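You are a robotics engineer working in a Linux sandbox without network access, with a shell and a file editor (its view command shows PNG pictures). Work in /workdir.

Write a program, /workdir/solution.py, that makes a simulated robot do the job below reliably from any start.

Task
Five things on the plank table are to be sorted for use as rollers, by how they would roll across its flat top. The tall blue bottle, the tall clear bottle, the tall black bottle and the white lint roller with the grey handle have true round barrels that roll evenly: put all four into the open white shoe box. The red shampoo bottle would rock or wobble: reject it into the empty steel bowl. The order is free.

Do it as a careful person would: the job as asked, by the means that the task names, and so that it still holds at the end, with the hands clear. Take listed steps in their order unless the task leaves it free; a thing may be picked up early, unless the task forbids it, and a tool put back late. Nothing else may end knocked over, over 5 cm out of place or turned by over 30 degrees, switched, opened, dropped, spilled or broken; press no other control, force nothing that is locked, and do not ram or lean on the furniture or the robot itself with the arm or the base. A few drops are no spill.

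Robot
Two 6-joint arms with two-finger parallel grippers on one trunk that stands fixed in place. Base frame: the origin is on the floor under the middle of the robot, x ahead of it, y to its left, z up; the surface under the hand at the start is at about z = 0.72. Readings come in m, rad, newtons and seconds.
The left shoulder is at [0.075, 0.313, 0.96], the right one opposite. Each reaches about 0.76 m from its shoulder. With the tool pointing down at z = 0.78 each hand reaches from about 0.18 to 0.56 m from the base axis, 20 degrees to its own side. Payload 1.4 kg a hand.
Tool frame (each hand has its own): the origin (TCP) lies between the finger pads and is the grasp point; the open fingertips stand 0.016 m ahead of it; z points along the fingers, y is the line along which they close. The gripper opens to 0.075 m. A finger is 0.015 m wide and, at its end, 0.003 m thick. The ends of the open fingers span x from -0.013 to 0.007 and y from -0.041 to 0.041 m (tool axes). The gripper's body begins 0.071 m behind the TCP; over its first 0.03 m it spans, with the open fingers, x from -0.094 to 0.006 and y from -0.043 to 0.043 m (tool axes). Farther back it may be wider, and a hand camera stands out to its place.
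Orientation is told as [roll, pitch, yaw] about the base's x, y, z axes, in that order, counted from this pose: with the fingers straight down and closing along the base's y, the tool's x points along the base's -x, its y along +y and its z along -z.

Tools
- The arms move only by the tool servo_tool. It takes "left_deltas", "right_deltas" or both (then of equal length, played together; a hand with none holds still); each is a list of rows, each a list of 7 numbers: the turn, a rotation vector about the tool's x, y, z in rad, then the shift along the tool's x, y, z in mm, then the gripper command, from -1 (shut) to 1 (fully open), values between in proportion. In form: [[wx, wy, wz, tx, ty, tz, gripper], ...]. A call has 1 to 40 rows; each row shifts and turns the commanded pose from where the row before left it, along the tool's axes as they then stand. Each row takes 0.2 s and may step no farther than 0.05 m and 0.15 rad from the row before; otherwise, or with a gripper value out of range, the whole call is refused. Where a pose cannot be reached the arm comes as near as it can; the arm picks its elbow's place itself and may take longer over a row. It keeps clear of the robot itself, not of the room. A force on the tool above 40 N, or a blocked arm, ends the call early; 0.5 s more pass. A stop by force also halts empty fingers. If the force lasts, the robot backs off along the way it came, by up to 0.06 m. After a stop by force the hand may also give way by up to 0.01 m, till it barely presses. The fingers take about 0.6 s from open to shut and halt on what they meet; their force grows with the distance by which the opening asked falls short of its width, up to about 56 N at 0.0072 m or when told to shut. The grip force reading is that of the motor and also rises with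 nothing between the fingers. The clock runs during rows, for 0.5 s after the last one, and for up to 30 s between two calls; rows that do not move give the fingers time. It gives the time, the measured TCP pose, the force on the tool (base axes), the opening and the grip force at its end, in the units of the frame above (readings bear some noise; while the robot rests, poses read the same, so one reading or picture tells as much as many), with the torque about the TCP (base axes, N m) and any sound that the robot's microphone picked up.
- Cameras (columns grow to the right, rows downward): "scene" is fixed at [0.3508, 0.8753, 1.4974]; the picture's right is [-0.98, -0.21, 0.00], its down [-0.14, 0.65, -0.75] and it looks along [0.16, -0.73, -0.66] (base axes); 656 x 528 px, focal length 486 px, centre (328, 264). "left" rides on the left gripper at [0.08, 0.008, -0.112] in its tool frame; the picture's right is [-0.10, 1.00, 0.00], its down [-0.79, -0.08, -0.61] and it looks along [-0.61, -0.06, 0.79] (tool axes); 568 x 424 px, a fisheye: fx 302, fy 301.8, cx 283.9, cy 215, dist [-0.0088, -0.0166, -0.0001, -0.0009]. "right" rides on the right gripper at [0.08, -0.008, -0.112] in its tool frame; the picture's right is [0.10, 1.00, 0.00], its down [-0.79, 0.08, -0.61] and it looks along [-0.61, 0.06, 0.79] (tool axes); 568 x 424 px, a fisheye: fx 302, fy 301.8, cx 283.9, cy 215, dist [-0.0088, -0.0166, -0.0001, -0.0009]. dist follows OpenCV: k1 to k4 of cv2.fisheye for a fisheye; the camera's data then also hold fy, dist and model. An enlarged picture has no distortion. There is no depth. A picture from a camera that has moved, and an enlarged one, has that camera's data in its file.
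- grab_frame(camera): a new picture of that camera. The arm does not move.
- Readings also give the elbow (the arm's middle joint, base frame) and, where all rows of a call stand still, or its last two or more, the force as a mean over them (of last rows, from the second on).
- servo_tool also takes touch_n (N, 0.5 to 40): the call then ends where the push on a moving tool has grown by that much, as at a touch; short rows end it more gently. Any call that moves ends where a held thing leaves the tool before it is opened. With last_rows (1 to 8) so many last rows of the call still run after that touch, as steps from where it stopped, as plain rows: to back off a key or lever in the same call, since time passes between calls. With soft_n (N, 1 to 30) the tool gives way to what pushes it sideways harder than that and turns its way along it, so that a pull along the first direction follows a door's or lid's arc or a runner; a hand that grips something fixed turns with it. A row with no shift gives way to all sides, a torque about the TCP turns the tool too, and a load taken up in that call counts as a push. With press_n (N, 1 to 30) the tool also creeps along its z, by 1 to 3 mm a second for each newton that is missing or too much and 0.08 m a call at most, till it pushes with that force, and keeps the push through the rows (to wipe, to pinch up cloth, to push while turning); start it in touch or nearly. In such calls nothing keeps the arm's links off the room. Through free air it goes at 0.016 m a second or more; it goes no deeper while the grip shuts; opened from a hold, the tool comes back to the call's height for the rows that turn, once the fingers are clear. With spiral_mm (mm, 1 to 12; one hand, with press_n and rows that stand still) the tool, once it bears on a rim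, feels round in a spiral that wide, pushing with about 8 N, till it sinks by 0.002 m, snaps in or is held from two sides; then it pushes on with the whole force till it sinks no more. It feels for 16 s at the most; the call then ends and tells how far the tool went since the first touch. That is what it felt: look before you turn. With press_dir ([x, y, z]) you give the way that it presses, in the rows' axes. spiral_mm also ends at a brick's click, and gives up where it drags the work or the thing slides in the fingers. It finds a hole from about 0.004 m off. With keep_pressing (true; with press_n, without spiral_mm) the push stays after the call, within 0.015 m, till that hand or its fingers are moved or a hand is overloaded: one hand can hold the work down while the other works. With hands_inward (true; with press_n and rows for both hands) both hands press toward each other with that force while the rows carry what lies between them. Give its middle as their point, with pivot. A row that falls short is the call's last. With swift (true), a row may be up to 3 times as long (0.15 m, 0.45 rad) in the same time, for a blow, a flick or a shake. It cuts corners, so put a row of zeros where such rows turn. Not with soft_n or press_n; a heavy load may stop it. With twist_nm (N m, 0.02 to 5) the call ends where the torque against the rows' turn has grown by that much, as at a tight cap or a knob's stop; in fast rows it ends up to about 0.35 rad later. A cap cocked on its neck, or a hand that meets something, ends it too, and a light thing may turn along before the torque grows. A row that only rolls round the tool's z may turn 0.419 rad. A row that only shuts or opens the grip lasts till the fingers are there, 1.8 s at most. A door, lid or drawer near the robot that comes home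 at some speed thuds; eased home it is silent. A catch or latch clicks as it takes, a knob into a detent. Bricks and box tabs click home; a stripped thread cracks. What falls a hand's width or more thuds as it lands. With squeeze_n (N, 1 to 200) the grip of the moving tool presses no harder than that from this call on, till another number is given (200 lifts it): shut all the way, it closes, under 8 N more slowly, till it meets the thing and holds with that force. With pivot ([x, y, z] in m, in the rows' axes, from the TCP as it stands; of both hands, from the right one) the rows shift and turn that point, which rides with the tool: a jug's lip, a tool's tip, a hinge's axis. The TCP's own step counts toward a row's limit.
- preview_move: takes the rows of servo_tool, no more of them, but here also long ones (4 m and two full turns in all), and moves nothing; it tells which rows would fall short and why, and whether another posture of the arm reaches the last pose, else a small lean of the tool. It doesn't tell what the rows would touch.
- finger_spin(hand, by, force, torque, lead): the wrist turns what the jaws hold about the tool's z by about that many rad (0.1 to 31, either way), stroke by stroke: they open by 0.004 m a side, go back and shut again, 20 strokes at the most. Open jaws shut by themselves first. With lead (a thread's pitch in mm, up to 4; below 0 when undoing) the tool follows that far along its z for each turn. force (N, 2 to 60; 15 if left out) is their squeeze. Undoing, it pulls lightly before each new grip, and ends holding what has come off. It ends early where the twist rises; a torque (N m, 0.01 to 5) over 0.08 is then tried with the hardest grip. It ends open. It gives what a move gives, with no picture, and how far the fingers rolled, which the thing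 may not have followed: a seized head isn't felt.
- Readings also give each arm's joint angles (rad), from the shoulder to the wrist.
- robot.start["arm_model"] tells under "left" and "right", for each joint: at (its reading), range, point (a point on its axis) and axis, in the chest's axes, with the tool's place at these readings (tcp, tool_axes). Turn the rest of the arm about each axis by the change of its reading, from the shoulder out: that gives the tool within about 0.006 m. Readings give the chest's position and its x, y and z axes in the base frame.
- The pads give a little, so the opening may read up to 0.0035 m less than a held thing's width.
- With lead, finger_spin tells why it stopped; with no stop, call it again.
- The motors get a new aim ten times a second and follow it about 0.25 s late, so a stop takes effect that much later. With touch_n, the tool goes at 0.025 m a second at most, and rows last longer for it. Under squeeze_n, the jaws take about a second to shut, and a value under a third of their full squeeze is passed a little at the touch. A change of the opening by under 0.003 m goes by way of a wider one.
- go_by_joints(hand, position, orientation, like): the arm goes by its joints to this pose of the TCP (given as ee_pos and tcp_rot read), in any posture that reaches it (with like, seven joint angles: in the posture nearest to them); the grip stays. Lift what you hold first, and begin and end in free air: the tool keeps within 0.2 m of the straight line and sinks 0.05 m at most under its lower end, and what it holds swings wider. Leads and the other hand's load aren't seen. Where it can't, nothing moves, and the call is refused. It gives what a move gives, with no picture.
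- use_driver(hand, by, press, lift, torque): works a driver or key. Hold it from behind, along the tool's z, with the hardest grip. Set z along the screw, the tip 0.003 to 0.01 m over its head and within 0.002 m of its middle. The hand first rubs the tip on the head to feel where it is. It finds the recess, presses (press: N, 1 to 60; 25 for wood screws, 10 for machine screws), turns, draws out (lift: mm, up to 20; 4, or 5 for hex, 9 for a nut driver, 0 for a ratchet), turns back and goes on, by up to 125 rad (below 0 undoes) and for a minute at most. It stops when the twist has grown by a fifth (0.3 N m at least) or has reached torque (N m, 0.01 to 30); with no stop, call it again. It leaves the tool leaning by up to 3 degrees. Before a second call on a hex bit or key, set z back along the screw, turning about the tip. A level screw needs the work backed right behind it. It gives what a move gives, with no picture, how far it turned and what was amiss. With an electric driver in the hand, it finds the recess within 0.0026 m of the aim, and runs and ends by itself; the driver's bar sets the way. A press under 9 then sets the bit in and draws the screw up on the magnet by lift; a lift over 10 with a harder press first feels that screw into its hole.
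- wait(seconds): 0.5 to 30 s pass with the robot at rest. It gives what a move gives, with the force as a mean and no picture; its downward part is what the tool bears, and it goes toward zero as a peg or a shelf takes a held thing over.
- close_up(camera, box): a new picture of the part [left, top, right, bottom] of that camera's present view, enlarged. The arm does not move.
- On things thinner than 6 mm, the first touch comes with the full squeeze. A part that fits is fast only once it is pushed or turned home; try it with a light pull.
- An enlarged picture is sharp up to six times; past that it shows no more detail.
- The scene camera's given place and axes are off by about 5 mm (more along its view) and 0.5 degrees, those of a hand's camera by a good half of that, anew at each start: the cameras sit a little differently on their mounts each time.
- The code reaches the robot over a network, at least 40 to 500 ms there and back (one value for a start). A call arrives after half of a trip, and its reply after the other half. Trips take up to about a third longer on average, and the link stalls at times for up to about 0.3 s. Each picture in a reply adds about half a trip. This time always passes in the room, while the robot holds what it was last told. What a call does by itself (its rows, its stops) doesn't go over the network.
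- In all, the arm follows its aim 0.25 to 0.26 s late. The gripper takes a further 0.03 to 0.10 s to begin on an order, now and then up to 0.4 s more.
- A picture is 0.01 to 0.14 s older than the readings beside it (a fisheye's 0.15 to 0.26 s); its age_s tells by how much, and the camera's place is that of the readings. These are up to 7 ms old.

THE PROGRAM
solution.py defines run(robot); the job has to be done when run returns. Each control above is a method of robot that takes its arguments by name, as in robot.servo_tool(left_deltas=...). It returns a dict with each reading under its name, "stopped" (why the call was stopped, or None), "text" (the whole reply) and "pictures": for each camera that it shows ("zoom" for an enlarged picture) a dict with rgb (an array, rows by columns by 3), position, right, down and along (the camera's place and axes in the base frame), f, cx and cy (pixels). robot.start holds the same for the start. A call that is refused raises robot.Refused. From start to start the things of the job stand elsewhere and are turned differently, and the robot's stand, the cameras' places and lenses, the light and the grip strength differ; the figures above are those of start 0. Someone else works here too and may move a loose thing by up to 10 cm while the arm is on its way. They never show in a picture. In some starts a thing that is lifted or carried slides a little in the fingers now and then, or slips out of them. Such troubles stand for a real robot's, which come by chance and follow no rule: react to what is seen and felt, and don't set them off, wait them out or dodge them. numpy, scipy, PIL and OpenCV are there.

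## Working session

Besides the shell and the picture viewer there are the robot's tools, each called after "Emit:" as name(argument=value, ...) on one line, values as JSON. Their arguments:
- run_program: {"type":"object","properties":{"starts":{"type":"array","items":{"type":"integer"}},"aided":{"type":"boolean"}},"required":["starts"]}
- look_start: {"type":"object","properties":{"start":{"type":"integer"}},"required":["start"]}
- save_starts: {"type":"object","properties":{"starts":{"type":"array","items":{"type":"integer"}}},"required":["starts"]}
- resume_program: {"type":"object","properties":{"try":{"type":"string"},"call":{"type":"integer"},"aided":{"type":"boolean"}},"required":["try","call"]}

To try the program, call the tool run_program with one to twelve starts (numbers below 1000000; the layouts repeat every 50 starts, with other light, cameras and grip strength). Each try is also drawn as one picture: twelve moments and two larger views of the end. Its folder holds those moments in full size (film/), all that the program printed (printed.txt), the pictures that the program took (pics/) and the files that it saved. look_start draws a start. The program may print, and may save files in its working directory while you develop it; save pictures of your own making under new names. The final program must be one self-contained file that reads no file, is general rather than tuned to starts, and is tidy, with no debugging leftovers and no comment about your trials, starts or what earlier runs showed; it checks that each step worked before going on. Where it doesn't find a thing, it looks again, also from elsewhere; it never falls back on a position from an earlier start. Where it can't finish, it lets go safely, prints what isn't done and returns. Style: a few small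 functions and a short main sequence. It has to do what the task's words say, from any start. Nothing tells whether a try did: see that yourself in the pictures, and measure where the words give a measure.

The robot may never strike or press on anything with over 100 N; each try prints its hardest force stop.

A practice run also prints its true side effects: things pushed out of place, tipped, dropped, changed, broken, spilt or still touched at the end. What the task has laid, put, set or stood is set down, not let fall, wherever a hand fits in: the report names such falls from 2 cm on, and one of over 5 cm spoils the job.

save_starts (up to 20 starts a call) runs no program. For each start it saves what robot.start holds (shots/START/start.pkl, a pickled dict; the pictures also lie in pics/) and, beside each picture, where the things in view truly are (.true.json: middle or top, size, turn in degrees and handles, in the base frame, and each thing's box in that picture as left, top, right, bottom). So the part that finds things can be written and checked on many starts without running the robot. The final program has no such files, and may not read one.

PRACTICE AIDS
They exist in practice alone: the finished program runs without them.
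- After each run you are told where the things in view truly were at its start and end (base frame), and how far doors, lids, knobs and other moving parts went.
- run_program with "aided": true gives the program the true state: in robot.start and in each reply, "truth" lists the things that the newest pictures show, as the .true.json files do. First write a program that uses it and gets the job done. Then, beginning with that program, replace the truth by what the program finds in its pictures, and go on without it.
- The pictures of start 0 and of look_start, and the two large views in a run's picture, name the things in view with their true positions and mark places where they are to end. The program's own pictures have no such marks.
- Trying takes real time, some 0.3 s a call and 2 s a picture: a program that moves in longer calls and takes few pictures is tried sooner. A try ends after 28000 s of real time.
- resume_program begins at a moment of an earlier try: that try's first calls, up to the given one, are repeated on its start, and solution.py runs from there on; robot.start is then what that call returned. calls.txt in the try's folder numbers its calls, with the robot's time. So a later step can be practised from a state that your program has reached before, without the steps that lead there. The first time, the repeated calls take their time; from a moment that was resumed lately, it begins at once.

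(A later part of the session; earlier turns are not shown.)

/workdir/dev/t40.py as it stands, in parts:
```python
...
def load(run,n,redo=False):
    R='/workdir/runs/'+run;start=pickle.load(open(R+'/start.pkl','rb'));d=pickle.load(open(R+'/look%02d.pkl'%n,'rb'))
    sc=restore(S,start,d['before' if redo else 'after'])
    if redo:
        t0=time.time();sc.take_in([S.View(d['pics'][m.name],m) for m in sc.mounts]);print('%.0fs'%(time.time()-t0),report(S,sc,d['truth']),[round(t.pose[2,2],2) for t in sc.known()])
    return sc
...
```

Emit:
run_program(starts=[48,211,224,227,218])

```text
start 48: the program ran to its end; ended at 506 s after 223 calls; force stops 0; side effects: none; picture: runs/028_start48/film.png
truly, at the start (base frame, m): lint roller middle [0.541, 0.443, 0.746], turned 141.0 degrees; shoe box middle [0.662, 0.105, 0.778], turned 90.0 degrees; empty black bottle middle [0.604, -0.103, 0.829], turned -178.0 degrees; empty clear bottle middle [0.5, 0.078, 0.819], turned 79.0 degrees; empty blue bottle middle [0.512, 0.219, 0.839], turned -139.0 degrees; red shampoo bottle middle [0.499, -0.115, 0.794], turned -158.0 degrees; bright steel rinse bowl middle [0.547, -0.296, 0.748], turned 21.0 degrees; lid middle [0.499, -0.115, 0.863], turned -158.0 degrees; lid middle [0.5, 0.078, 0.913], turned 79.0 degrees; lid middle [0.604, -0.103, 0.933], turned -178.0 degrees; lid middle [0.512, 0.219, 0.953], turned -139.0 degrees
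truly, at the end (base frame, m): lint roller middle [0.622, 0.192, 0.832], turned 160.0 degrees; shoe box middle [0.662, 0.105, 0.778], turned 90.0 degrees; empty black bottle middle [0.686, 0.19, 0.833], turned 169.0 degrees; empty clear bottle middle [0.656, 0.035, 0.823], turned 79.0 degrees; empty blue bottle middle [0.652, 0.123, 0.843], turned -114.0 degrees; red shampoo bottle middle [0.553, -0.296, 0.798], turned 176.0 degrees; bright steel rinse bowl middle [0.547, -0.296, 0.748], turned 21.0 degrees; lid middle [0.553, -0.296, 0.867], turned 176.0 degrees; lid middle [0.652, 0.123, 0.957], turned -114.0 degrees; lid middle [0.686, 0.19, 0.937], turned 169.0 degrees
truly, parts that move: clothes peg jaw turns from 0 (shut) to 15 (open) degrees: -0 at the start, -0 to -0 on the way, -0 at the end; clothes peg jaw turns from 0 (shut) to 15 (open) degrees: -0 at the start, -0 to -0 on the way, -0 at the end; clothes peg jaw turns from 0 (shut) to 15 (open) degrees: -0 at the start, -0 to -0 on the way, -0 at the end; clothes peg jaw turns from 0 (shut) to 15 (open) degrees: -0 at the start, -0 to -0 on the way, -0 at the end; clothes peg jaw turns from 0 (shut) to 15 (open) degrees: -0 at the start, -0 to -0 on the way, -0 at the end; clothes peg jaw turns from 0 (shut) to 15 (open) degrees: -0 at the start, -0 to -0 on the way, -0 at the end; soap pump slides from 0 (shut) to 13 (open) mm: -0 at the start, -0 to -0 on the way, -0 at the end; drying time dial turns from -60 (shut) to 60 (open) degrees: -60 at the start, -60 to -60 on the way, -60 at the end
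All five things are sorted.

start 211: the program ran to its end; ended at 456 s after 227 calls; force stops 0; side effects: none; picture: runs/028_start211/film.png
truly, at the start (base frame, m): lint roller middle [0.552, 0.335, 0.746], turned -163.0 degrees; shoe box middle [0.662, 0.105, 0.778], turned 90.0 degrees; empty black bottle middle [0.5, -0.007, 0.829], turned 158.0 degrees; empty clear bottle middle [0.52, 0.08, 0.819], turned 90.0 degrees; empty blue bottle middle [0.481, 0.189, 0.839], turned 177.0 degrees; red shampoo bottle middle [0.449, -0.101, 0.794], turned -15.0 degrees; bright steel rinse bowl middle [0.518, -0.396, 0.748], turned -139.0 degrees; lid middle [0.449, -0.101, 0.863], turned -15.0 degrees; lid middle [0.5, -0.007, 0.933], turned 158.0 degrees; lid middle [0.481, 0.189, 0.953], turned 177.0 degrees; green basket middle [0.752, -0.244, 0.751], turned 93.0 degrees; lid middle [0.52, 0.08, 0.913], turned 90.0 degrees
truly, at the end (base frame, m): lint roller middle [0.618, 0.167, 0.832], turned 167.0 degrees; shoe box middle [0.662, 0.105, 0.778], turned 90.0 degrees; empty black bottle middle [0.684, 0.19, 0.833], turned 170.0 degrees; empty clear bottle middle [0.65, 0.02, 0.823], turned 154.0 degrees; empty blue bottle middle [0.659, 0.099, 0.843], turned 176.0 degrees; red shampoo bottle middle [0.52, -0.395, 0.798], turned -54.0 degrees; bright steel rinse bowl middle [0.518, -0.396, 0.748], turned -140.0 degrees; lid middle [0.52, -0.395, 0.867], turned -54.0 degrees; lid middle [0.684, 0.19, 0.937], turned 170.0 degrees; lid middle [0.659, 0.099, 0.957], turned 176.0 degrees
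truly, parts that move: power strip switch turns from -9 (shut) to 9 (open) degrees: 9 at the start, 9 to 9 on the way, 9 at the end; clothes peg jaw turns from 0 (shut) to 15 (open) degrees: -0 at the start, -0 to -0 on the way, -0 at the end; clothes peg jaw turns from 0 (shut) to 15 (open) degrees: -0 at the start, -0 to -0 on the way, -0 at the end; clothes peg jaw turns from 0 (shut) to 15 (open) degrees: -0 at the start, -0 to -0 on the way, -0 at the end; clothes peg jaw turns from 0 (shut) to 15 (open) degrees: -0 at the start, -0 to -0 on the way, -0 at the end; glass case lid turns from 0 (shut) to 105 (open) degrees: -0 at the start, -0 to -0 on the way, -0 at the end; soap pump slides from 0 (shut) to 13 (open) mm: -0 at the start, -0 to -0 on the way, -0 at the end; drying time dial turns from -60 (shut) to 60 (open) degrees: -60 at the start, -60 to -60 on the way, -60 at the end
All five things are sorted.

start 224: the program ran to its end; ended at 452 s after 221 calls; force stops 0; side effects: none; picture: runs/028_start224/film.png
truly, at the start (base frame, m): lint roller middle [0.561, 0.351, 0.746], turned -154.0 degrees; shoe box middle [0.662, 0.105, 0.778], turned 90.0 degrees; empty black bottle middle [0.513, -0.027, 0.829], turned -101.0 degrees; empty clear bottle middle [0.494, 0.075, 0.819], turned 130.0 degrees; empty blue bottle middle [0.457, 0.17, 0.839], turned -77.0 degrees; red shampoo bottle middle [0.478, -0.138, 0.794], turned -103.0 degrees; bright steel rinse bowl middle [0.514, -0.367, 0.748], turned -102.0 degrees; lid middle [0.478, -0.138, 0.863], turned -103.0 degrees; lid middle [0.513, -0.027, 0.933], turned -101.0 degrees; lid middle [0.457, 0.17, 0.953], turned -77.0 degrees; lid middle [0.494, 0.075,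 0.913], turned 130.0 degrees; green basket middle [0.752, -0.244, 0.751], turned 93.0 degrees; clothes peg jaw middle [0.755, -0.277, 0.729], turned to -0.0 degrees (shut 0.0, open 15.0); clothes peg middle [0.751, -0.27, 0.729], turned -177.0 degrees; clothes peg jaw middle [0.758, -0.304, 0.729], turned to -0.0 degrees (shut 0.0, open 15.0); clothes peg middle [0.754, -0.297, 0.729], turned 176.0 degrees
truly, at the end (base frame, m): lint roller middle [0.617, 0.168, 0.832], turned 164.0 degrees; shoe box middle [0.662, 0.105, 0.778], turned 90.0 degrees; empty black bottle middle [0.653, 0.02, 0.833], turned -101.0 degrees; empty clear bottle middle [0.684, 0.187, 0.823], turned 105.0 degrees; empty blue bottle middle [0.658, 0.098, 0.843], turned -77.0 degrees; red shampoo bottle middle [0.52, -0.366, 0.798], turned -142.0 degrees; bright steel rinse bowl middle [0.514, -0.367, 0.748], turned -102.0 degrees; lid middle [0.52, -0.366, 0.867], turned -142.0 degrees; lid middle [0.658, 0.098, 0.957], turned -77.0 degrees; lid middle [0.684, 0.187, 0.917], turned 105.0 degrees
truly, parts that move: clothes peg jaw turns from 0 (shut) to 15 (open) degrees: -0 at the start, -0 to -0 on the way, -0 at the end; clothes peg jaw turns from 0 (shut) to 15 (open) degrees: -0 at the start, -0 to -0 on the way, -0 at the end; clothes peg jaw turns from 0 (shut) to 15 (open) degrees: -0 at the start, -0 to -0 on the way, -0 at the end; clothes peg jaw turns from 0 (shut) to 15 (open) degrees: -0 at the start, -0 to -0 on the way, -0 at the end; clothes peg jaw turns from 0 (shut) to 15 (open) degrees: -0 at the start, -0 to -0 on the way, -0 at the end; clothes peg jaw turns from 0 (shut) to 15 (open) degrees: -0 at the start, -0 to -0 on the way, -0 at the end; drying time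 dial turns from -60 (shut) to 60 (open) degrees: -60 at the start, -60 to -60 on the way, -60 at the end; glass case lid turns from 0 (shut) to 105 (open) degrees: -0 at the start, -0 to -0 on the way, -0 at the end
All five things are sorted.

start 227: the program ran to its end; ended at 388 s after 186 calls; force stops 0; side effects: none; picture: runs/028_start227/film.png
truly, at the start (base frame, m): lint roller middle [0.501, 0.4, 0.746], turned -83.0 degrees; shoe box middle [0.701, 0.177, 0.778], turned -100.0 degrees; empty black bottle middle [0.517, 0.028, 0.829], turned 171.0 degrees; empty clear bottle middle [0.495, 0.138, 0.819], turned 7.0 degrees; empty blue bottle middle [0.52, 0.229, 0.839], turned 137.0 degrees; red shampoo bottle middle [0.653, -0.054, 0.794], turned 6.0 degrees; bright steel rinse bowl middle [0.589, -0.26, 0.748], turned -178.0 degrees; lid middle [0.517, 0.028, 0.933], turned 171.0 degrees; lid middle [0.653, -0.054, 0.863], turned 6.0 degrees; lid middle [0.52, 0.229, 0.953], turned 137.0 degrees; green basket middle [0.802, -0.194, 0.751], turned 93.0 degrees; lid middle [0.495, 0.138, 0.913], turned 7.0 degrees
truly, at the end (base frame, m): lint roller middle [0.654, 0.164, 0.832], turned 166.0 degrees; shoe box middle [0.701, 0.177, 0.778], turned -100.0 degrees; empty black bottle middle [0.71, 0.263, 0.833], turned -173.0 degrees; empty clear bottle middle [0.676, 0.094, 0.823], turned 10.0 degrees; empty blue bottle middle [0.722, 0.171, 0.843], turned 153.0 degrees; red shampoo bottle middle [0.599, -0.257, 0.798], turned -19.0 degrees; bright steel rinse bowl middle [0.589, -0.26, 0.748], turned -178.0 degrees; lid middle [0.599, -0.257, 0.867], turned -19.0 degrees
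truly, parts that move: clothes peg jaw turns from 0 (shut) to 15 (open) degrees: -0 at the start, -0 to -0 on the way, -0 at the end; clothes peg jaw turns from 0 (shut) to 15 (open) degrees: -0 at the start, -0 to -0 on the way, -0 at the end; clothes peg jaw turns from 0 (shut) to 15 (open) degrees: -0 at the start, -0 to -0 on the way, -0 at the end; clothes peg jaw turns from 0 (shut) to 15 (open) degrees: -0 at the start, -0 to -0 on the way, -0 at the end; clothes peg jaw turns from 0 (shut) to 15 (open) degrees: -0 at the start, -0 to -0 on the way, -0 at the end; clothes peg jaw turns from 0 (shut) to 15 (open) degrees: -0 at the start, -0 to -0 on the way, -0 at the end; soap pump slides from 0 (shut) to 13 (open) mm: -0 at the start, -0 to -0 on the way, -0 at the end; drying time dial turns from -60 (shut) to 60 (open) degrees: -60 at the start, -60 to -60 on the way, -60 at the end
All five things are sorted.

start 218: the program ran to its end; ended at 419 s after 239 calls; force stops 0; side effects: none; picture: runs/028_start218/film.png
truly, at the start (base frame, m): lint roller middle [0.569, 0.352, 0.746], turned -81.0 degrees; shoe box middle [0.662, 0.055, 0.778], turned 90.0 degrees; empty black bottle middle [0.52, -0.06, 0.829], turned 90.0 degrees; empty clear bottle middle [0.489, 0.032, 0.819], turned 68.0 degrees; empty blue bottle middle [0.476, 0.125, 0.839], turned 112.0 degrees; red shampoo bottle middle [0.449, -0.164, 0.794], turned 106.0 degrees; bright steel rinse bowl middle [0.503, -0.407, 0.748], turned -76.0 degrees; lid middle [0.449, -0.164, 0.863], turned 106.0 degrees; lid middle [0.52, -0.06, 0.933], turned 90.0 degrees; lid middle [0.489, 0.032, 0.913], turned 68.0 degrees; lid middle [0.476, 0.125, 0.953], turned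 112.0 degrees
truly, at the end (base frame, m): lint roller middle [0.623, 0.143, 0.832], turned 165.0 degrees; shoe box middle [0.662, 0.055, 0.778], turned 90.0 degrees; empty black bottle middle [0.656, -0.022, 0.833], turned 89.0 degrees; empty clear bottle middle [0.652, 0.076, 0.823], turned 3.0 degrees; empty blue bottle middle [0.71, 0.144, 0.843], turned 132.0 degrees; red shampoo bottle middle [0.506, -0.408, 0.798], turned 87.0 degrees; bright steel rinse bowl middle [0.503, -0.407, 0.748], turned -76.0 degrees; lid middle [0.506, -0.408, 0.867], turned 87.0 degrees
truly, parts that move: clothes peg jaw turns from 0 (shut) to 15 (open) degrees: -0 at the start, -0 to -0 on the way, -0 at the end; power strip switch turns from -9 (shut) to 9 (open) degrees: 9 at the start, 9 to 9 on the way, 9 at the end; soap pump slides from 0 (shut) to 13 (open) mm: -0 at the start, -0 to -0 on the way, -0 at the end; glass case lid turns from 0 (shut) to 105 (open) degrees: -0 at the start, -0 to -0 on the way, -0 at the end; clothes peg jaw turns from 0 (shut) to 15 (open) degrees: -0 at the start, -0 to -0 on the way, -0 at the end; clothes peg jaw turns from 0 (shut) to 15 (open) degrees: -0 at the start, -0 to -0 on the way, -0 at the end; drying time dial turns from -60 (shut) to 60 (open) degrees: -60 at the start, -60 to -60 on the way, -60 at the end; stain remover spray trigger turns from 0 (shut) to 20 (open) degrees: -0 at the start, -0 to -0 on the way, -0 at the end
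the lint roller is not where it was
All five things are sorted.
```

Emit:
run_program(starts=[303,408,514,621,740])

```text
start 303: the program ran to its end; ended at 467 s after 225 calls; force stops 0; side effects: none; picture: runs/029_start303/film.png
truly, at the start (base frame, m): lint roller middle [0.548, 0.424, 0.746], turned 136.0 degrees; shoe box middle [0.662, 0.105, 0.778], turned 90.0 degrees; empty black bottle middle [0.602, -0.111, 0.829], turned 168.0 degrees; empty clear bottle middle [0.488, 0.106, 0.819], turned 89.0 degrees; empty blue bottle middle [0.506, 0.242, 0.839], turned -136.0 degrees; red shampoo bottle middle [0.505, -0.103, 0.794], turned 20.0 degrees; bright steel rinse bowl middle [0.512, -0.359, 0.748], turned 90.0 degrees; lid middle [0.505, -0.103, 0.863], turned 20.0 degrees; lid middle [0.488, 0.106, 0.913], turned 89.0 degrees; lid middle [0.506, 0.242, 0.953], turned -137.0 degrees; lid middle [0.602, -0.111, 0.933], turned 168.0 degrees; green basket middle [0.752, -0.244, 0.751], turned 93.0 degrees
truly, at the end (base frame, m): lint roller middle [0.613, -0.007, 0.832], turned 176.0 degrees; shoe box middle [0.662, 0.105, 0.778], turned 90.0 degrees; empty black bottle middle [0.688, 0.144, 0.833], turned -153.0 degrees; empty clear bottle middle [0.655, 0.061, 0.823], turned 87.0 degrees; empty blue bottle middle [0.71, 0.003, 0.843], turned -136.0 degrees; red shampoo bottle middle [0.516, -0.36, 0.798], turned -16.0 degrees; bright steel rinse bowl middle [0.512, -0.359, 0.748], turned 90.0 degrees; lid middle [0.516, -0.36, 0.867], turned -16.0 degrees
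truly, parts that move: clothes peg jaw turns from 0 (shut) to 15 (open) degrees: -0 at the start, -0 to -0 on the way, -0 at the end; clothes peg jaw turns from 0 (shut) to 15 (open) degrees: -0 at the start, -0 to -0 on the way, -0 at the end; clothes peg jaw turns from 0 (shut) to 15 (open) degrees: -0 at the start, -0 to -0 on the way, -0 at the end; clothes peg jaw turns from 0 (shut) to 15 (open) degrees: -0 at the start, -0 to -0 on the way, -0 at the end; clothes peg jaw turns from 0 (shut) to 15 (open) degrees: -0 at the start, -0 to -0 on the way, -0 at the end; clothes peg jaw turns from 0 (shut) to 15 (open) degrees: -0 at the start, -0 to -0 on the way, -0 at the end; glass case lid turns from 0 (shut) to 105 (open) degrees: -0 at the start, -0 to -0 on the way, -0 at the end; soap pump slides from 0 (shut) to 13 (open) mm: -0 at the start, -0 to -0 on the way, -0 at the end
All five things are sorted.

start 408: the program ran to its end; ended at 522 s after 232 calls; force stops 0; side effects: none; picture: runs/029_start408/film.png
truly, at the start (base frame, m): lint roller middle [0.56, 0.395, 0.746], turned 25.0 degrees; shoe box middle [0.712, 0.155, 0.778], turned 90.0 degrees; empty black bottle middle [0.532, 0.025, 0.829], turned -124.0 degrees; empty clear bottle middle [0.543, 0.124, 0.819], turned -38.0 degrees; empty blue bottle middle [0.565, 0.233, 0.839], turned -8.0 degrees; red shampoo bottle middle [0.557, -0.076, 0.794], turned -35.0 degrees; bright steel rinse bowl middle [0.601, -0.298, 0.748], turned -97.0 degrees; lid middle [0.543, 0.124, 0.913], turned -38.0 degrees; lid middle [0.532, 0.025, 0.933], turned -124.0 degrees; lid middle [0.565, 0.233, 0.953], turned -8.0 degrees; lid middle [0.557, -0.076, 0.863], turned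 -35.0 degrees
truly, at the end (base frame, m): lint roller middle [0.673, 0.264, 0.832], turned 178.0 degrees; shoe box middle [0.712, 0.155, 0.778], turned 90.0 degrees; empty black bottle middle [0.681, 0.153, 0.833], turned -84.0 degrees; empty clear bottle middle [0.705, 0.09, 0.823], turned -37.0 degrees; empty blue bottle middle [0.735, 0.236, 0.843], turned -8.0 degrees; red shampoo bottle middle [0.602, -0.296, 0.798], turned -61.0 degrees; bright steel rinse bowl middle [0.601, -0.298, 0.748], turned -97.0 degrees; lid middle [0.602, -0.296, 0.867], turned -61.0 degrees; lid middle [0.681, 0.153, 0.937], turned -84.0 degrees
truly, parts that move: clothes peg jaw turns from 0 (shut) to 15 (open) degrees: -0 at the start, -0 to -0 on the way, -0 at the end; clothes peg jaw turns from 0 (shut) to 15 (open) degrees: -0 at the start, -0 to -0 on the way, -0 at the end; clothes peg jaw turns from 0 (shut) to 15 (open) degrees: -0 at the start, -0 to -0 on the way, -0 at the end; clothes peg jaw turns from 0 (shut) to 15 (open) degrees: -0 at the start, -0 to -0 on the way, -0 at the end; clothes peg jaw turns from 0 (shut) to 15 (open) degrees: -0 at the start, -0 to -0 on the way, -0 at the end; clothes peg jaw turns from 0 (shut) to 15 (open) degrees: -0 at the start, -0 to -0 on the way, -0 at the end; soap pump slides from 0 (shut) to 13 (open) mm: -0 at the start, -0 to -0 on the way, -0 at the end; drying time dial turns from -60 (shut) to 60 (open) degrees: -60 at the start, -60 to -60 on the way, -60 at the end
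All five things are sorted.

start 514: the program ran to its end; ended at 453 s after 185 calls; force stops 0; side effects: none; picture: runs/029_start514/film.png
truly, at the start (base frame, m): lint roller middle [0.475, 0.389, 0.746], turned -95.0 degrees; shoe box middle [0.662, 0.155, 0.778], turned 90.0 degrees; empty black bottle middle [0.437, 0.148, 0.829], turned 168.0 degrees; empty clear bottle middle [0.513, 0.058, 0.819], turned -5.0 degrees; empty blue bottle middle [0.52, 0.22, 0.839], turned 90.0 degrees; red shampoo bottle middle [0.519, -0.055, 0.794], turned -91.0 degrees; bright steel rinse bowl middle [0.541, -0.367, 0.748], turned -98.0 degrees; lid middle [0.519, -0.055, 0.863], turned -91.0 degrees; lid middle [0.513, 0.058, 0.913], turned -5.0 degrees; lid middle [0.52, 0.22, 0.953], turned 90.0 degrees; green basket middle [0.752, -0.194, 0.751], turned 93.0 degrees; lid middle [0.437, 0.148, 0.933], turned 168.0 degrees
truly, at the end (base frame, m): lint roller middle [0.618, 0.264, 0.832], turned 178.0 degrees; shoe box middle [0.662, 0.155, 0.778], turned 90.0 degrees; empty black bottle middle [0.677, 0.239, 0.833], turned 168.0 degrees; empty clear bottle middle [0.649, 0.074, 0.823], turned -31.0 degrees; empty blue bottle middle [0.655, 0.152, 0.843], turned 90.0 degrees; red shampoo bottle middle [0.545, -0.366, 0.798], turned -128.0 degrees; bright steel rinse bowl middle [0.541, -0.367, 0.748], turned -98.0 degrees; lid middle [0.545, -0.366, 0.867], turned -128.0 degrees; lid middle [0.655, 0.152, 0.957], turned 90.0 degrees; lid middle [0.677, 0.239, 0.937], turned 168.0 degrees; lid middle [0.649, 0.074, 0.917], turned -31.0 degrees
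truly, parts that move: clothes peg jaw turns from 0 (shut) to 15 (open) degrees: -0 at the start, -0 to -0 on the way, -0 at the end; clothes peg jaw turns from 0 (shut) to 15 (open) degrees: -0 at the start, -0 to -0 on the way, -0 at the end; clothes peg jaw turns from 0 (shut) to 15 (open) degrees: -0 at the start, -0 to -0 on the way, -0 at the end; clothes peg jaw turns from 0 (shut) to 15 (open) degrees: -0 at the start, -0 to -0 on the way, -0 at the end; clothes peg jaw turns from 0 (shut) to 15 (open) degrees: -0 at the start, -0 to -0 on the way, -0 at the end; clothes peg jaw turns from 0 (shut) to 15 (open) degrees: -0 at the start, -0 to -0 on the way, -0 at the end; glass case lid turns from 0 (shut) to 105 (open) degrees: -0 at the start, -0 to -0 on the way, -0 at the end; soap pump slides from 0 (shut) to 13 (open) mm: -0 at the start, -0 to -0 on the way, -0 at the end
All five things are sorted.

start 621: the program ran to its end; ended at 416 s after 221 calls; force stops 0; side effects: none; picture: runs/029_start621/film.png
truly, at the start (base frame, m): lint roller middle [0.549, 0.375, 0.746], turned -18.0 degrees; shoe box middle [0.662, 0.105, 0.778], turned 90.0 degrees; empty black bottle middle [0.465, -0.016, 0.829], turned 166.0 degrees; empty clear bottle middle [0.456, 0.072, 0.819], turned -74.0 degrees; empty blue bottle middle [0.486, 0.204, 0.839], turned 87.0 degrees; red shampoo bottle middle [0.528, -0.147, 0.794], turned 156.0 degrees; bright steel rinse bowl middle [0.547, -0.407, 0.748], turned -82.0 degrees; lid middle [0.465, -0.016, 0.933], turned 165.0 degrees; lid middle [0.456, 0.072, 0.913], turned -74.0 degrees; lid middle [0.528, -0.147, 0.863], turned 156.0 degrees; lid middle [0.486, 0.204, 0.953], turned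 87.0 degrees
truly, at the end (base frame, m): lint roller middle [0.616, 0.146, 0.832], turned 164.0 degrees; shoe box middle [0.662, 0.105, 0.778], turned 90.0 degrees; empty black bottle middle [0.652, 0.018, 0.833], turned 178.0 degrees; empty clear bottle middle [0.692, 0.095, 0.823], turned -47.0 degrees; empty blue bottle middle [0.685, 0.188, 0.843], turned 87.0 degrees; red shampoo bottle middle [0.549, -0.406, 0.798], turned 130.0 degrees; bright steel rinse bowl middle [0.547, -0.407, 0.748], turned -82.0 degrees; lid middle [0.549, -0.406, 0.867], turned 130.0 degrees; lid middle [0.685, 0.188, 0.957], turned 87.0 degrees
truly, parts that move: clothes peg jaw turns from 0 (shut) to 15 (open) degrees: -0 at the start, -0 to -0 on the way, -0 at the end; clothes peg jaw turns from 0 (shut) to 15 (open) degrees: -0 at the start, -0 to -0 on the way, -0 at the end; clothes peg jaw turns from 0 (shut) to 15 (open) degrees: -0 at the start, -0 to -0 on the way, -0 at the end; clothes peg jaw turns from 0 (shut) to 15 (open) degrees: -0 at the start, -0 to -0 on the way, -0 at the end; clothes peg jaw turns from 0 (shut) to 15 (open) degrees: -0 at the start, -0 to -0 on the way, -0 at the end; clothes peg jaw turns from 0 (shut) to 15 (open) degrees: -0 at the start, -0 to -0 on the way, -0 at the end; glass case lid turns from 0 (shut) to 105 (open) degrees: -0 at the start, -0 to -0 on the way, -0 at the end; soap pump slides from 0 (shut) to 13 (open) mm: -0 at the start, -0 to -0 on the way, -0 at the end
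All five things are sorted.

start 740: the program ran to its end; ended at 653 s after 288 calls; force stops 0; side effects: none; picture: runs/029_start740/film.png
truly, at the start (base frame, m): lint roller middle [0.562, 0.269, 0.746], turned 179.0 degrees; shoe box middle [0.662, 0.055, 0.778], turned 90.0 degrees; empty black bottle middle [0.465, -0.074, 0.829], turned 145.0 degrees; empty clear bottle middle [0.446, 0.024, 0.819], turned 52.0 degrees; empty blue bottle middle [0.492, 0.127, 0.839], turned 168.0 degrees; red shampoo bottle middle [0.516, -0.192, 0.794], turned -130.0 degrees; bright steel rinse bowl middle [0.531, -0.42, 0.748], turned 141.0 degrees; lid middle [0.465, -0.074, 0.933], turned 145.0 degrees; lid middle [0.446, 0.024, 0.913], turned 52.0 degrees; lid middle [0.516, -0.192, 0.863], turned -130.0 degrees; lid middle [0.492, 0.127, 0.953], turned 168.0 degrees
truly, at the end (base frame, m): lint roller middle [0.624, 0.031, 0.832], turned 86.0 degrees; shoe box middle [0.67, 0.05, 0.778], turned 88.0 degrees; empty black bottle middle [0.659, -0.029, 0.833], turned 143.0 degrees; empty clear bottle middle [0.664, 0.134, 0.823], turned 76.0 degrees; empty blue bottle middle [0.693, 0.047, 0.843], turned 164.0 degrees; red shampoo bottle middle [0.534, -0.419, 0.798], turned -155.0 degrees; bright steel rinse bowl middle [0.531, -0.42, 0.748], turned 141.0 degrees; lid middle [0.534, -0.419, 0.867], turned -155.0 degrees; lid middle [0.664, 0.134, 0.917], turned 76.0 degrees
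truly, parts that move: clothes peg jaw turns from 0 (shut) to 15 (open) degrees: -0 at the start, -0 to -0 on the way, -0 at the end; clothes peg jaw turns from 0 (shut) to 15 (open) degrees: -0 at the start, -0 to -0 on the way, -0 at the end; clothes peg jaw turns from 0 (shut) to 15 (open) degrees: -0 at the start, -0 to -0 on the way, -0 at the end; clothes peg jaw turns from 0 (shut) to 15 (open) degrees: -0 at the start, -0 to -0 on the way, -0 at the end; clothes peg jaw turns from 0 (shut) to 15 (open) degrees: -0 at the start, -0 to -0 on the way, -0 at the end; clothes peg jaw turns from 0 (shut) to 15 (open) degrees: -0 at the start, -0 to -0 on the way, -0 at the end; soap pump slides from 0 (shut) to 13 (open) mm: -0 at the start, -0 to -0 on the way, -0 at the end; glass case lid turns from 0 (shut) to 105 (open) degrees: -0 at the start, -0 to -0 on the way, -0 at the end
stopped in row 5 (left hand): the held thing left the tool; the commanded pose is now the measured one
stopped in row 9 (left hand): the held thing left the tool; the commanded pose is now the measured one
All five things are sorted.
```

View /workdir/runs/029_start740/film.png

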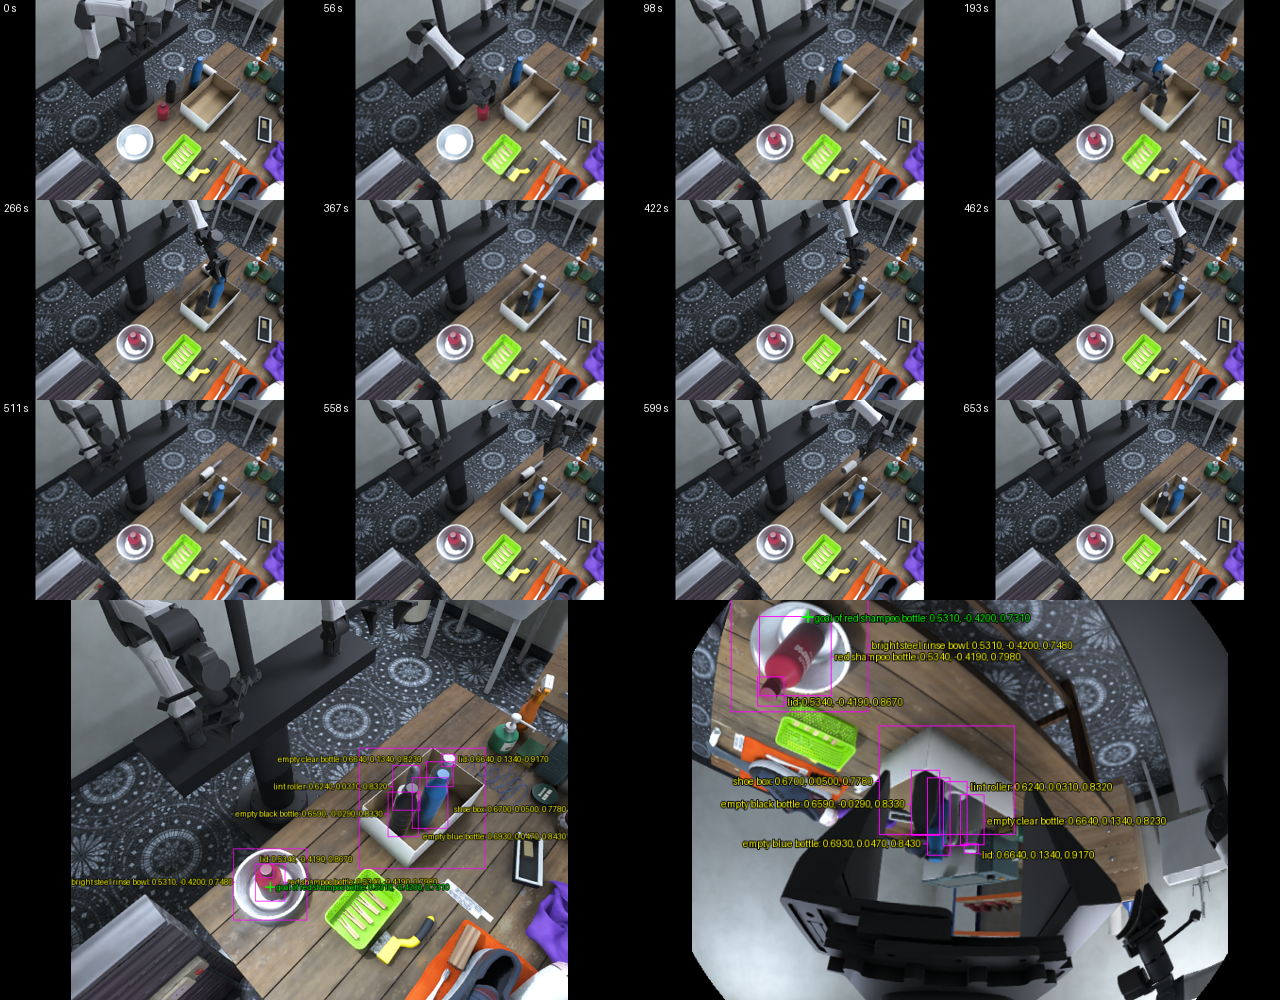

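```bash
cd /workdir; cmp solution.py runs/029_start740/solution.py && echo same; ls runs | sed 's/.*start//' | sort -n | uniq | tr '\n' ' '
```

```text
same
0 1 2 3 4 5 6 7 8 9 10 11 12 13 14 15 16 17 18 19 20 21 22 23 24 25 27 28 30 31 32 33 34 35 36 37 38 39 40 41 42 43 44 45 46 47 48 49 50 53 55 56 57 59 60 62 64 65 67 69 70 71 73 76 79 100 101 102 104 108 111 113 116 211 218 224 227 303 408 514 621 740 
```

Emit:
run_program(starts=[1002,1109,1213,1325,1428])

```text
start 1002: the program ran to its end; ended at 429 s after 236 calls; force stops 0; side effects: none; picture: runs/030_start1002/film.png
truly, at the start (base frame, m): lint roller middle [0.566, 0.314, 0.746], turned -5.0 degrees; shoe box middle [0.712, 0.105, 0.778], turned 90.0 degrees; empty black bottle middle [0.531, -0.026, 0.829], turned -86.0 degrees; empty clear bottle middle [0.498, 0.071, 0.819], turned 111.0 degrees; empty blue bottle middle [0.547, 0.227, 0.839], turned 80.0 degrees; red shampoo bottle middle [0.651, -0.106, 0.794], turned 171.0 degrees; bright steel rinse bowl middle [0.581, -0.4, 0.748], turned 121.0 degrees; lid middle [0.531, -0.026, 0.933], turned -86.0 degrees; lid middle [0.498, 0.071, 0.913], turned 111.0 degrees; lid middle [0.547, 0.227, 0.953], turned 80.0 degrees; lid middle [0.651, -0.106, 0.863], turned 171.0 degrees
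truly, at the end (base frame, m): lint roller middle [0.67, 0.172, 0.832], turned 164.0 degrees; shoe box middle [0.712, 0.105, 0.778], turned 90.0 degrees; empty black bottle middle [0.706, 0.0, 0.833], turned -86.0 degrees; empty clear bottle middle [0.703, 0.083, 0.823], turned 124.0 degrees; empty blue bottle middle [0.731, 0.187, 0.843], turned 81.0 degrees; red shampoo bottle middle [0.59, -0.401, 0.798], turned 119.0 degrees; bright steel rinse bowl middle [0.581, -0.4, 0.748], turned 121.0 degrees; lid middle [0.59, -0.401, 0.867], turned 119.0 degrees
truly, parts that move: clothes peg jaw turns from 0 (shut) to 15 (open) degrees: -0 at the start, -0 to -0 on the way, -0 at the end; clothes peg jaw turns from 0 (shut) to 15 (open) degrees: -0 at the start, -0 to -0 on the way, -0 at the end; clothes peg jaw turns from 0 (shut) to 15 (open) degrees: -0 at the start, -0 to -0 on the way, -0 at the end; clothes peg jaw turns from 0 (shut) to 15 (open) degrees: -0 at the start, -0 to -0 on the way, -0 at the end; clothes peg jaw turns from 0 (shut) to 15 (open) degrees: -0 at the start, -0 to -0 on the way, -0 at the end; clothes peg jaw turns from 0 (shut) to 15 (open) degrees: -0 at the start, -0 to -0 on the way, -0 at the end; soap pump slides from 0 (shut) to 13 (open) mm: -0 at the start, -0 to -0 on the way, -0 at the end; stain remover spray trigger turns from 0 (shut) to 20 (open) degrees: -0 at the start, -0 to -0 on the way, -0 at the end
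the lint roller is not where it was
All five things are sorted.

start 1109: the program ran to its end; ended at 440 s after 216 calls; force stops 0; side effects: none; picture: runs/030_start1109/film.png
truly, at the start (base frame, m): lint roller middle [0.526, 0.438, 0.746], turned 58.0 degrees; shoe box middle [0.662, 0.105, 0.778], turned 90.0 degrees; empty black bottle middle [0.464, -0.019, 0.829], turned 33.0 degrees; empty clear bottle middle [0.513, 0.083, 0.819], turned 1.0 degrees; empty blue bottle middle [0.501, 0.194, 0.839], turned 119.0 degrees; red shampoo bottle middle [0.452, -0.121, 0.794], turned -1.0 degrees; bright steel rinse bowl middle [0.562, -0.409, 0.748], turned 93.0 degrees; lid middle [0.452, -0.121, 0.863], turned -1.0 degrees; lid middle [0.464, -0.019, 0.933], turned 33.0 degrees; green basket middle [0.752, -0.244, 0.751], turned 93.0 degrees; lid middle [0.501, 0.194, 0.953], turned 119.0 degrees; clothes peg jaw middle [0.755, -0.277, 0.729], turned to -0.0 degrees (shut 0.0, open 15.0); clothes peg middle [0.751, -0.27, 0.729], turned -177.0 degrees; clothes peg jaw middle [0.758, -0.304, 0.729], turned to -0.0 degrees (shut 0.0, open 15.0); clothes peg middle [0.754, -0.297, 0.729], turned 176.0 degrees; clothes peg jaw middle [0.758, -0.25, 0.729], turned to -0.0 degrees (shut 0.0, open 15.0)
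truly, at the end (base frame, m): lint roller middle [0.618, 0.19, 0.832], turned 165.0 degrees; shoe box middle [0.662, 0.105, 0.778], turned 90.0 degrees; empty black bottle middle [0.686, 0.189, 0.833], turned 46.0 degrees; empty clear bottle middle [0.649, 0.021, 0.823], turned -12.0 degrees; empty blue bottle middle [0.685, 0.104, 0.843], turned 131.0 degrees; red shampoo bottle middle [0.569, -0.408, 0.798], turned -41.0 degrees; bright steel rinse bowl middle [0.562, -0.409, 0.748], turned 93.0 degrees; lid middle [0.569, -0.408, 0.867], turned -41.0 degrees; lid middle [0.686, 0.189, 0.937], turned 46.0 degrees
truly, parts that move: clothes peg jaw turns from 0 (shut) to 15 (open) degrees: -0 at the start, -0 to -0 on the way, -0 at the end; clothes peg jaw turns from 0 (shut) to 15 (open) degrees: -0 at the start, -0 to -0 on the way, -0 at the end; clothes peg jaw turns from 0 (shut) to 15 (open) degrees: -0 at the start, -0 to -0 on the way, -0 at the end; clothes peg jaw turns from 0 (shut) to 15 (open) degrees: -0 at the start, -0 to -0 on the way, -0 at the end; clothes peg jaw turns from 0 (shut) to 15 (open) degrees: -0 at the start, -0 to -0 on the way, -0 at the end; clothes peg jaw turns from 0 (shut) to 15 (open) degrees: -0 at the start, -0 to -0 on the way, -0 at the end; soap pump slides from 0 (shut) to 13 (open) mm: -0 at the start, -0 to -0 on the way, -0 at the end; drying time dial turns from -60 (shut) to 60 (open) degrees: -60 at the start, -60 to -60 on the way, -60 at the end
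All five things are sorted.

start 1213: the program ran to its end; ended at 471 s after 226 calls; force stops 0; side effects: none; picture: runs/030_start1213/film.png
truly, at the start (base frame, m): lint roller middle [0.508, 0.302, 0.746], turned 157.0 degrees; shoe box middle [0.662, 0.055, 0.778], turned 90.0 degrees; empty black bottle middle [0.455, -0.06, 0.829], turned 173.0 degrees; empty clear bottle middle [0.485, 0.033, 0.819], turned -62.0 degrees; empty blue bottle middle [0.434, 0.116, 0.839], turned -179.0 degrees; red shampoo bottle middle [0.497, -0.145, 0.794], turned 94.0 degrees; bright steel rinse bowl middle [0.539, -0.395, 0.748], turned 55.0 degrees; lid middle [0.434, 0.116, 0.953], turned -179.0 degrees; lid middle [0.455, -0.06, 0.933], turned 173.0 degrees; lid middle [0.497, -0.145, 0.863], turned 94.0 degrees; lid middle [0.485, 0.033, 0.913], turned -62.0 degrees
truly, at the end (base frame, m): lint roller middle [0.65, 0.163, 0.832], turned 168.0 degrees; shoe box middle [0.662, 0.055, 0.778], turned 90.0 degrees; empty black bottle middle [0.657, -0.026, 0.833], turned 174.0 degrees; empty clear bottle middle [0.651, 0.078, 0.823], turned -88.0 degrees; empty blue bottle middle [0.714, 0.136, 0.843], turned -166.0 degrees; red shampoo bottle middle [0.545, -0.398, 0.798], turned 31.0 degrees; bright steel rinse bowl middle [0.539, -0.395, 0.748], turned 55.0 degrees; lid middle [0.545, -0.398, 0.867], turned 31.0 degrees; lid middle [0.651, 0.078, 0.917], turned -88.0 degrees
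truly, parts that move: clothes peg jaw turns from 0 (shut) to 15 (open) degrees: -0 at the start, -0 to -0 on the way, -0 at the end; clothes peg jaw turns from 0 (shut) to 15 (open) degrees: -0 at the start, -0 to -0 on the way, -0 at the end; clothes peg jaw turns from 0 (shut) to 15 (open) degrees: -0 at the start, -0 to -0 on the way, -0 at the end; clothes peg jaw turns from 0 (shut) to 15 (open) degrees: -0 at the start, -0 to -0 on the way, -0 at the end; clothes peg jaw turns from 0 (shut) to 15 (open) degrees: -0 at the start, -0 to -0 on the way, -0 at the end; clothes peg jaw turns from 0 (shut) to 15 (open) degrees: -0 at the start, -0 to -0 on the way, -0 at the end; soap pump slides from 0 (shut) to 13 (open) mm: -0 at the start, -0 to -0 on the way, -0 at the end; glass case lid turns from 0 (shut) to 105 (open) degrees: -0 at the start, -0 to -0 on the way, -0 at the end
All five things are sorted.

start 1325: the program ran to its end; ended at 456 s after 243 calls; force stops 0; side effects: none; picture: runs/030_start1325/film.png
truly, at the start (base frame, m): lint roller middle [0.599, 0.345, 0.746], turned 9.0 degrees; shoe box middle [0.712, 0.055, 0.778], turned 90.0 degrees; empty black bottle middle [0.555, -0.062, 0.829], turned -6.0 degrees; empty clear bottle middle [0.546, 0.018, 0.819], turned 174.0 degrees; empty blue bottle middle [0.523, 0.126, 0.839], turned -7.0 degrees; red shampoo bottle middle [0.539, -0.167, 0.794], turned -138.0 degrees; bright steel rinse bowl middle [0.554, -0.41, 0.748], turned -90.0 degrees; lid middle [0.555, -0.062, 0.933], turned -6.0 degrees; lid middle [0.539, -0.167, 0.863], turned -138.0 degrees; lid middle [0.546, 0.018, 0.913], turned 174.0 degrees; lid middle [0.523, 0.126, 0.953], turned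 -7.0 degrees
truly, at the end (base frame, m): lint roller middle [0.668, 0.011, 0.832], turned 159.0 degrees; shoe box middle [0.712, 0.055, 0.778], turned 90.0 degrees; empty black bottle middle [0.671, 0.161, 0.833], turned 19.0 degrees; empty clear bottle middle [0.7, -0.05, 0.823], turned -135.0 degrees; empty blue bottle middle [0.705, 0.093, 0.843], turned 6.0 degrees; red shampoo bottle middle [0.557, -0.409, 0.798], turned -165.0 degrees; bright steel rinse bowl middle [0.554, -0.41, 0.748], turned -90.0 degrees; lid middle [0.557, -0.409, 0.867], turned -165.0 degrees; lid middle [0.671, 0.161, 0.937], turned 19.0 degrees
truly, parts that move: clothes peg jaw turns from 0 (shut) to 15 (open) degrees: -0 at the start, -0 to -0 on the way, -0 at the end; clothes peg jaw turns from 0 (shut) to 15 (open) degrees: -0 at the start, -0 to -0 on the way, -0 at the end; clothes peg jaw turns from 0 (shut) to 15 (open) degrees: -0 at the start, -0 to -0 on the way, -0 at the end; clothes peg jaw turns from 0 (shut) to 15 (open) degrees: -0 at the start, -0 to -0 on the way, -0 at the end; glass case lid turns from 0 (shut) to 105 (open) degrees: -0 at the start, -0 to -0 on the way, -0 at the end; soap pump slides from 0 (shut) to 13 (open) mm: -0 at the start, -0 to -0 on the way, -0 at the end; drying time dial turns from -60 (shut) to 60 (open) degrees: -60 at the start, -60 to -60 on the way, -60 at the end; stain remover spray trigger turns from 0 (shut) to 20 (open) degrees: -0 at the start, -0 to -0 on the way, -0 at the end
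All five things are sorted.

start 1428: the program ran to its end; ended at 435 s after 225 calls; force stops 0; side effects: none; picture: runs/030_start1428/film.png
truly, at the start (base frame, m): lint roller middle [0.567, 0.41, 0.746], turned 43.0 degrees; shoe box middle [0.712, 0.105, 0.778], turned 90.0 degrees; empty black bottle middle [0.561, -0.018, 0.829], turned 5.0 degrees; empty clear bottle middle [0.521, 0.067, 0.819], turned -91.0 degrees; empty blue bottle middle [0.488, 0.149, 0.839], turned 164.0 degrees; red shampoo bottle middle [0.551, -0.128, 0.794], turned -146.0 degrees; bright steel rinse bowl middle [0.602, -0.388, 0.748], turned 173.0 degrees; lid middle [0.561, -0.018, 0.933], turned 5.0 degrees; lid middle [0.551, -0.128, 0.863], turned -146.0 degrees; lid middle [0.521, 0.067, 0.913], turned -91.0 degrees; lid middle [0.488, 0.149, 0.953], turned 164.0 degrees
truly, at the end (base frame, m): lint roller middle [0.668, 0.099, 0.832], turned 142.0 degrees; shoe box middle [0.712, 0.105, 0.778], turned 90.0 degrees; empty black bottle middle [0.698, 0.023, 0.833], turned 4.0 degrees; empty clear bottle middle [0.676, 0.188, 0.823], turned -79.0 degrees; empty blue bottle middle [0.734, 0.146, 0.843], turned 177.0 degrees; red shampoo bottle middle [0.609, -0.39, 0.798], turned -172.0 degrees; bright steel rinse bowl middle [0.602, -0.388, 0.748], turned 173.0 degrees; lid middle [0.609, -0.39, 0.867], turned -172.0 degrees; lid middle [0.676, 0.188, 0.917], turned -79.0 degrees
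truly, parts that move: clothes peg jaw turns from 0 (shut) to 15 (open) degrees: -0 at the start, -0 to -0 on the way, -0 at the end; clothes peg jaw turns from 0 (shut) to 15 (open) degrees: -0 at the start, -0 to -0 on the way, -0 at the end; clothes peg jaw turns from 0 (shut) to 15 (open) degrees: -0 at the start, -0 to -0 on the way, -0 at the end; clothes peg jaw turns from 0 (shut) to 15 (open) degrees: -0 at the start, -0 to -0 on the way, -0 at the end; clothes peg jaw turns from 0 (shut) to 15 (open) degrees: -0 at the start, -0 to -0 on the way, -0 at the end; clothes peg jaw turns from 0 (shut) to 15 (open) degrees: -0 at the start, -0 to -0 on the way, -0 at the end; soap pump slides from 0 (shut) to 13 (open) mm: -0 at the start, -0 to -0 on the way, -0 at the end; glass case lid turns from 0 (shut) to 105 (open) degrees: -0 at the start, -0 to -0 on the way, -0 at the end
All five things are sorted.
```

```bash
cd /workdir; cmp solution.py runs/030_start1428/solution.py && echo "solution.py is the tested file"; grep -n "open(\|pickle\|truth\|imwrite\|DEV" solution.py; grep -n "^import\|^from" solution.py; cat runs/02[89]_*/printed.txt runs/030_*/printed.txt | sort | uniq -c
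cd runs/029_start740; python3 - <<'E'
import glob,numpy as np,cv2,json
from PIL import Image
fs=sorted(glob.glob('pics/*scene.png'))
j=json.load(open(fs[0][:-3]+'json'))
d=np.array([.6,.27,.78])-j['position'];u,v=(int(j[c]+j['f']*d@j[a]/(d@j['along'])) for c,a in(('cx','right'),('cy','down')))
sel=fs[-28:-4];ims=[]
for f in sel:
    im=np.pad(np.array(Image.open(f).convert('RGB')),((100,100),(100,100),(0,0)))
    c=cv2.resize(im[v+20:v+180,u+20:u+180],(230,230),interpolation=cv2.INTER_CUBIC);cv2.putText(c,f[5:8],(5,20),0,.7,(255,255,0),2);ims.append(c)
Image.fromarray(np.vstack([np.hstack(ims[i:i+6]) for i in range(0,24,6)])).save('/workdir/dev/m1.png')
E
```

```text
solution.py is the tested file
7:from collections import namedtuple
9:import cv2
10:import numpy as np
11:from scipy.spatial.transform import Rotation
     15 All five things are sorted.
      1 stopped in row 5 (left hand): the held thing left the tool; the commanded pose is now the measured one
      1 stopped in row 9 (left hand): the held thing left the tool; the commanded pose is now the measured one
      2 the lint roller is not where it was
```

View /workdir/dev/m1.png

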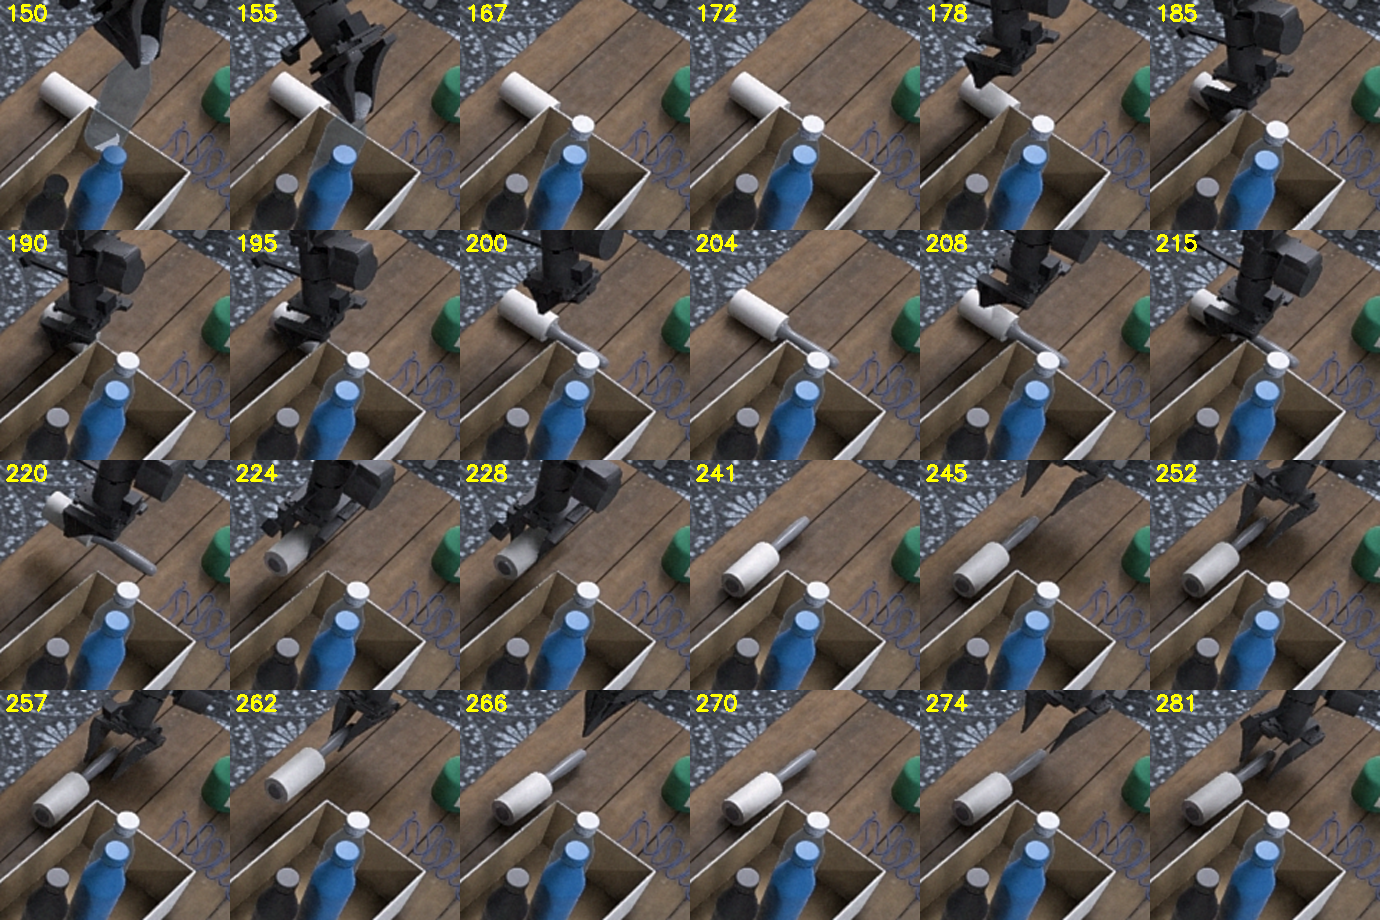

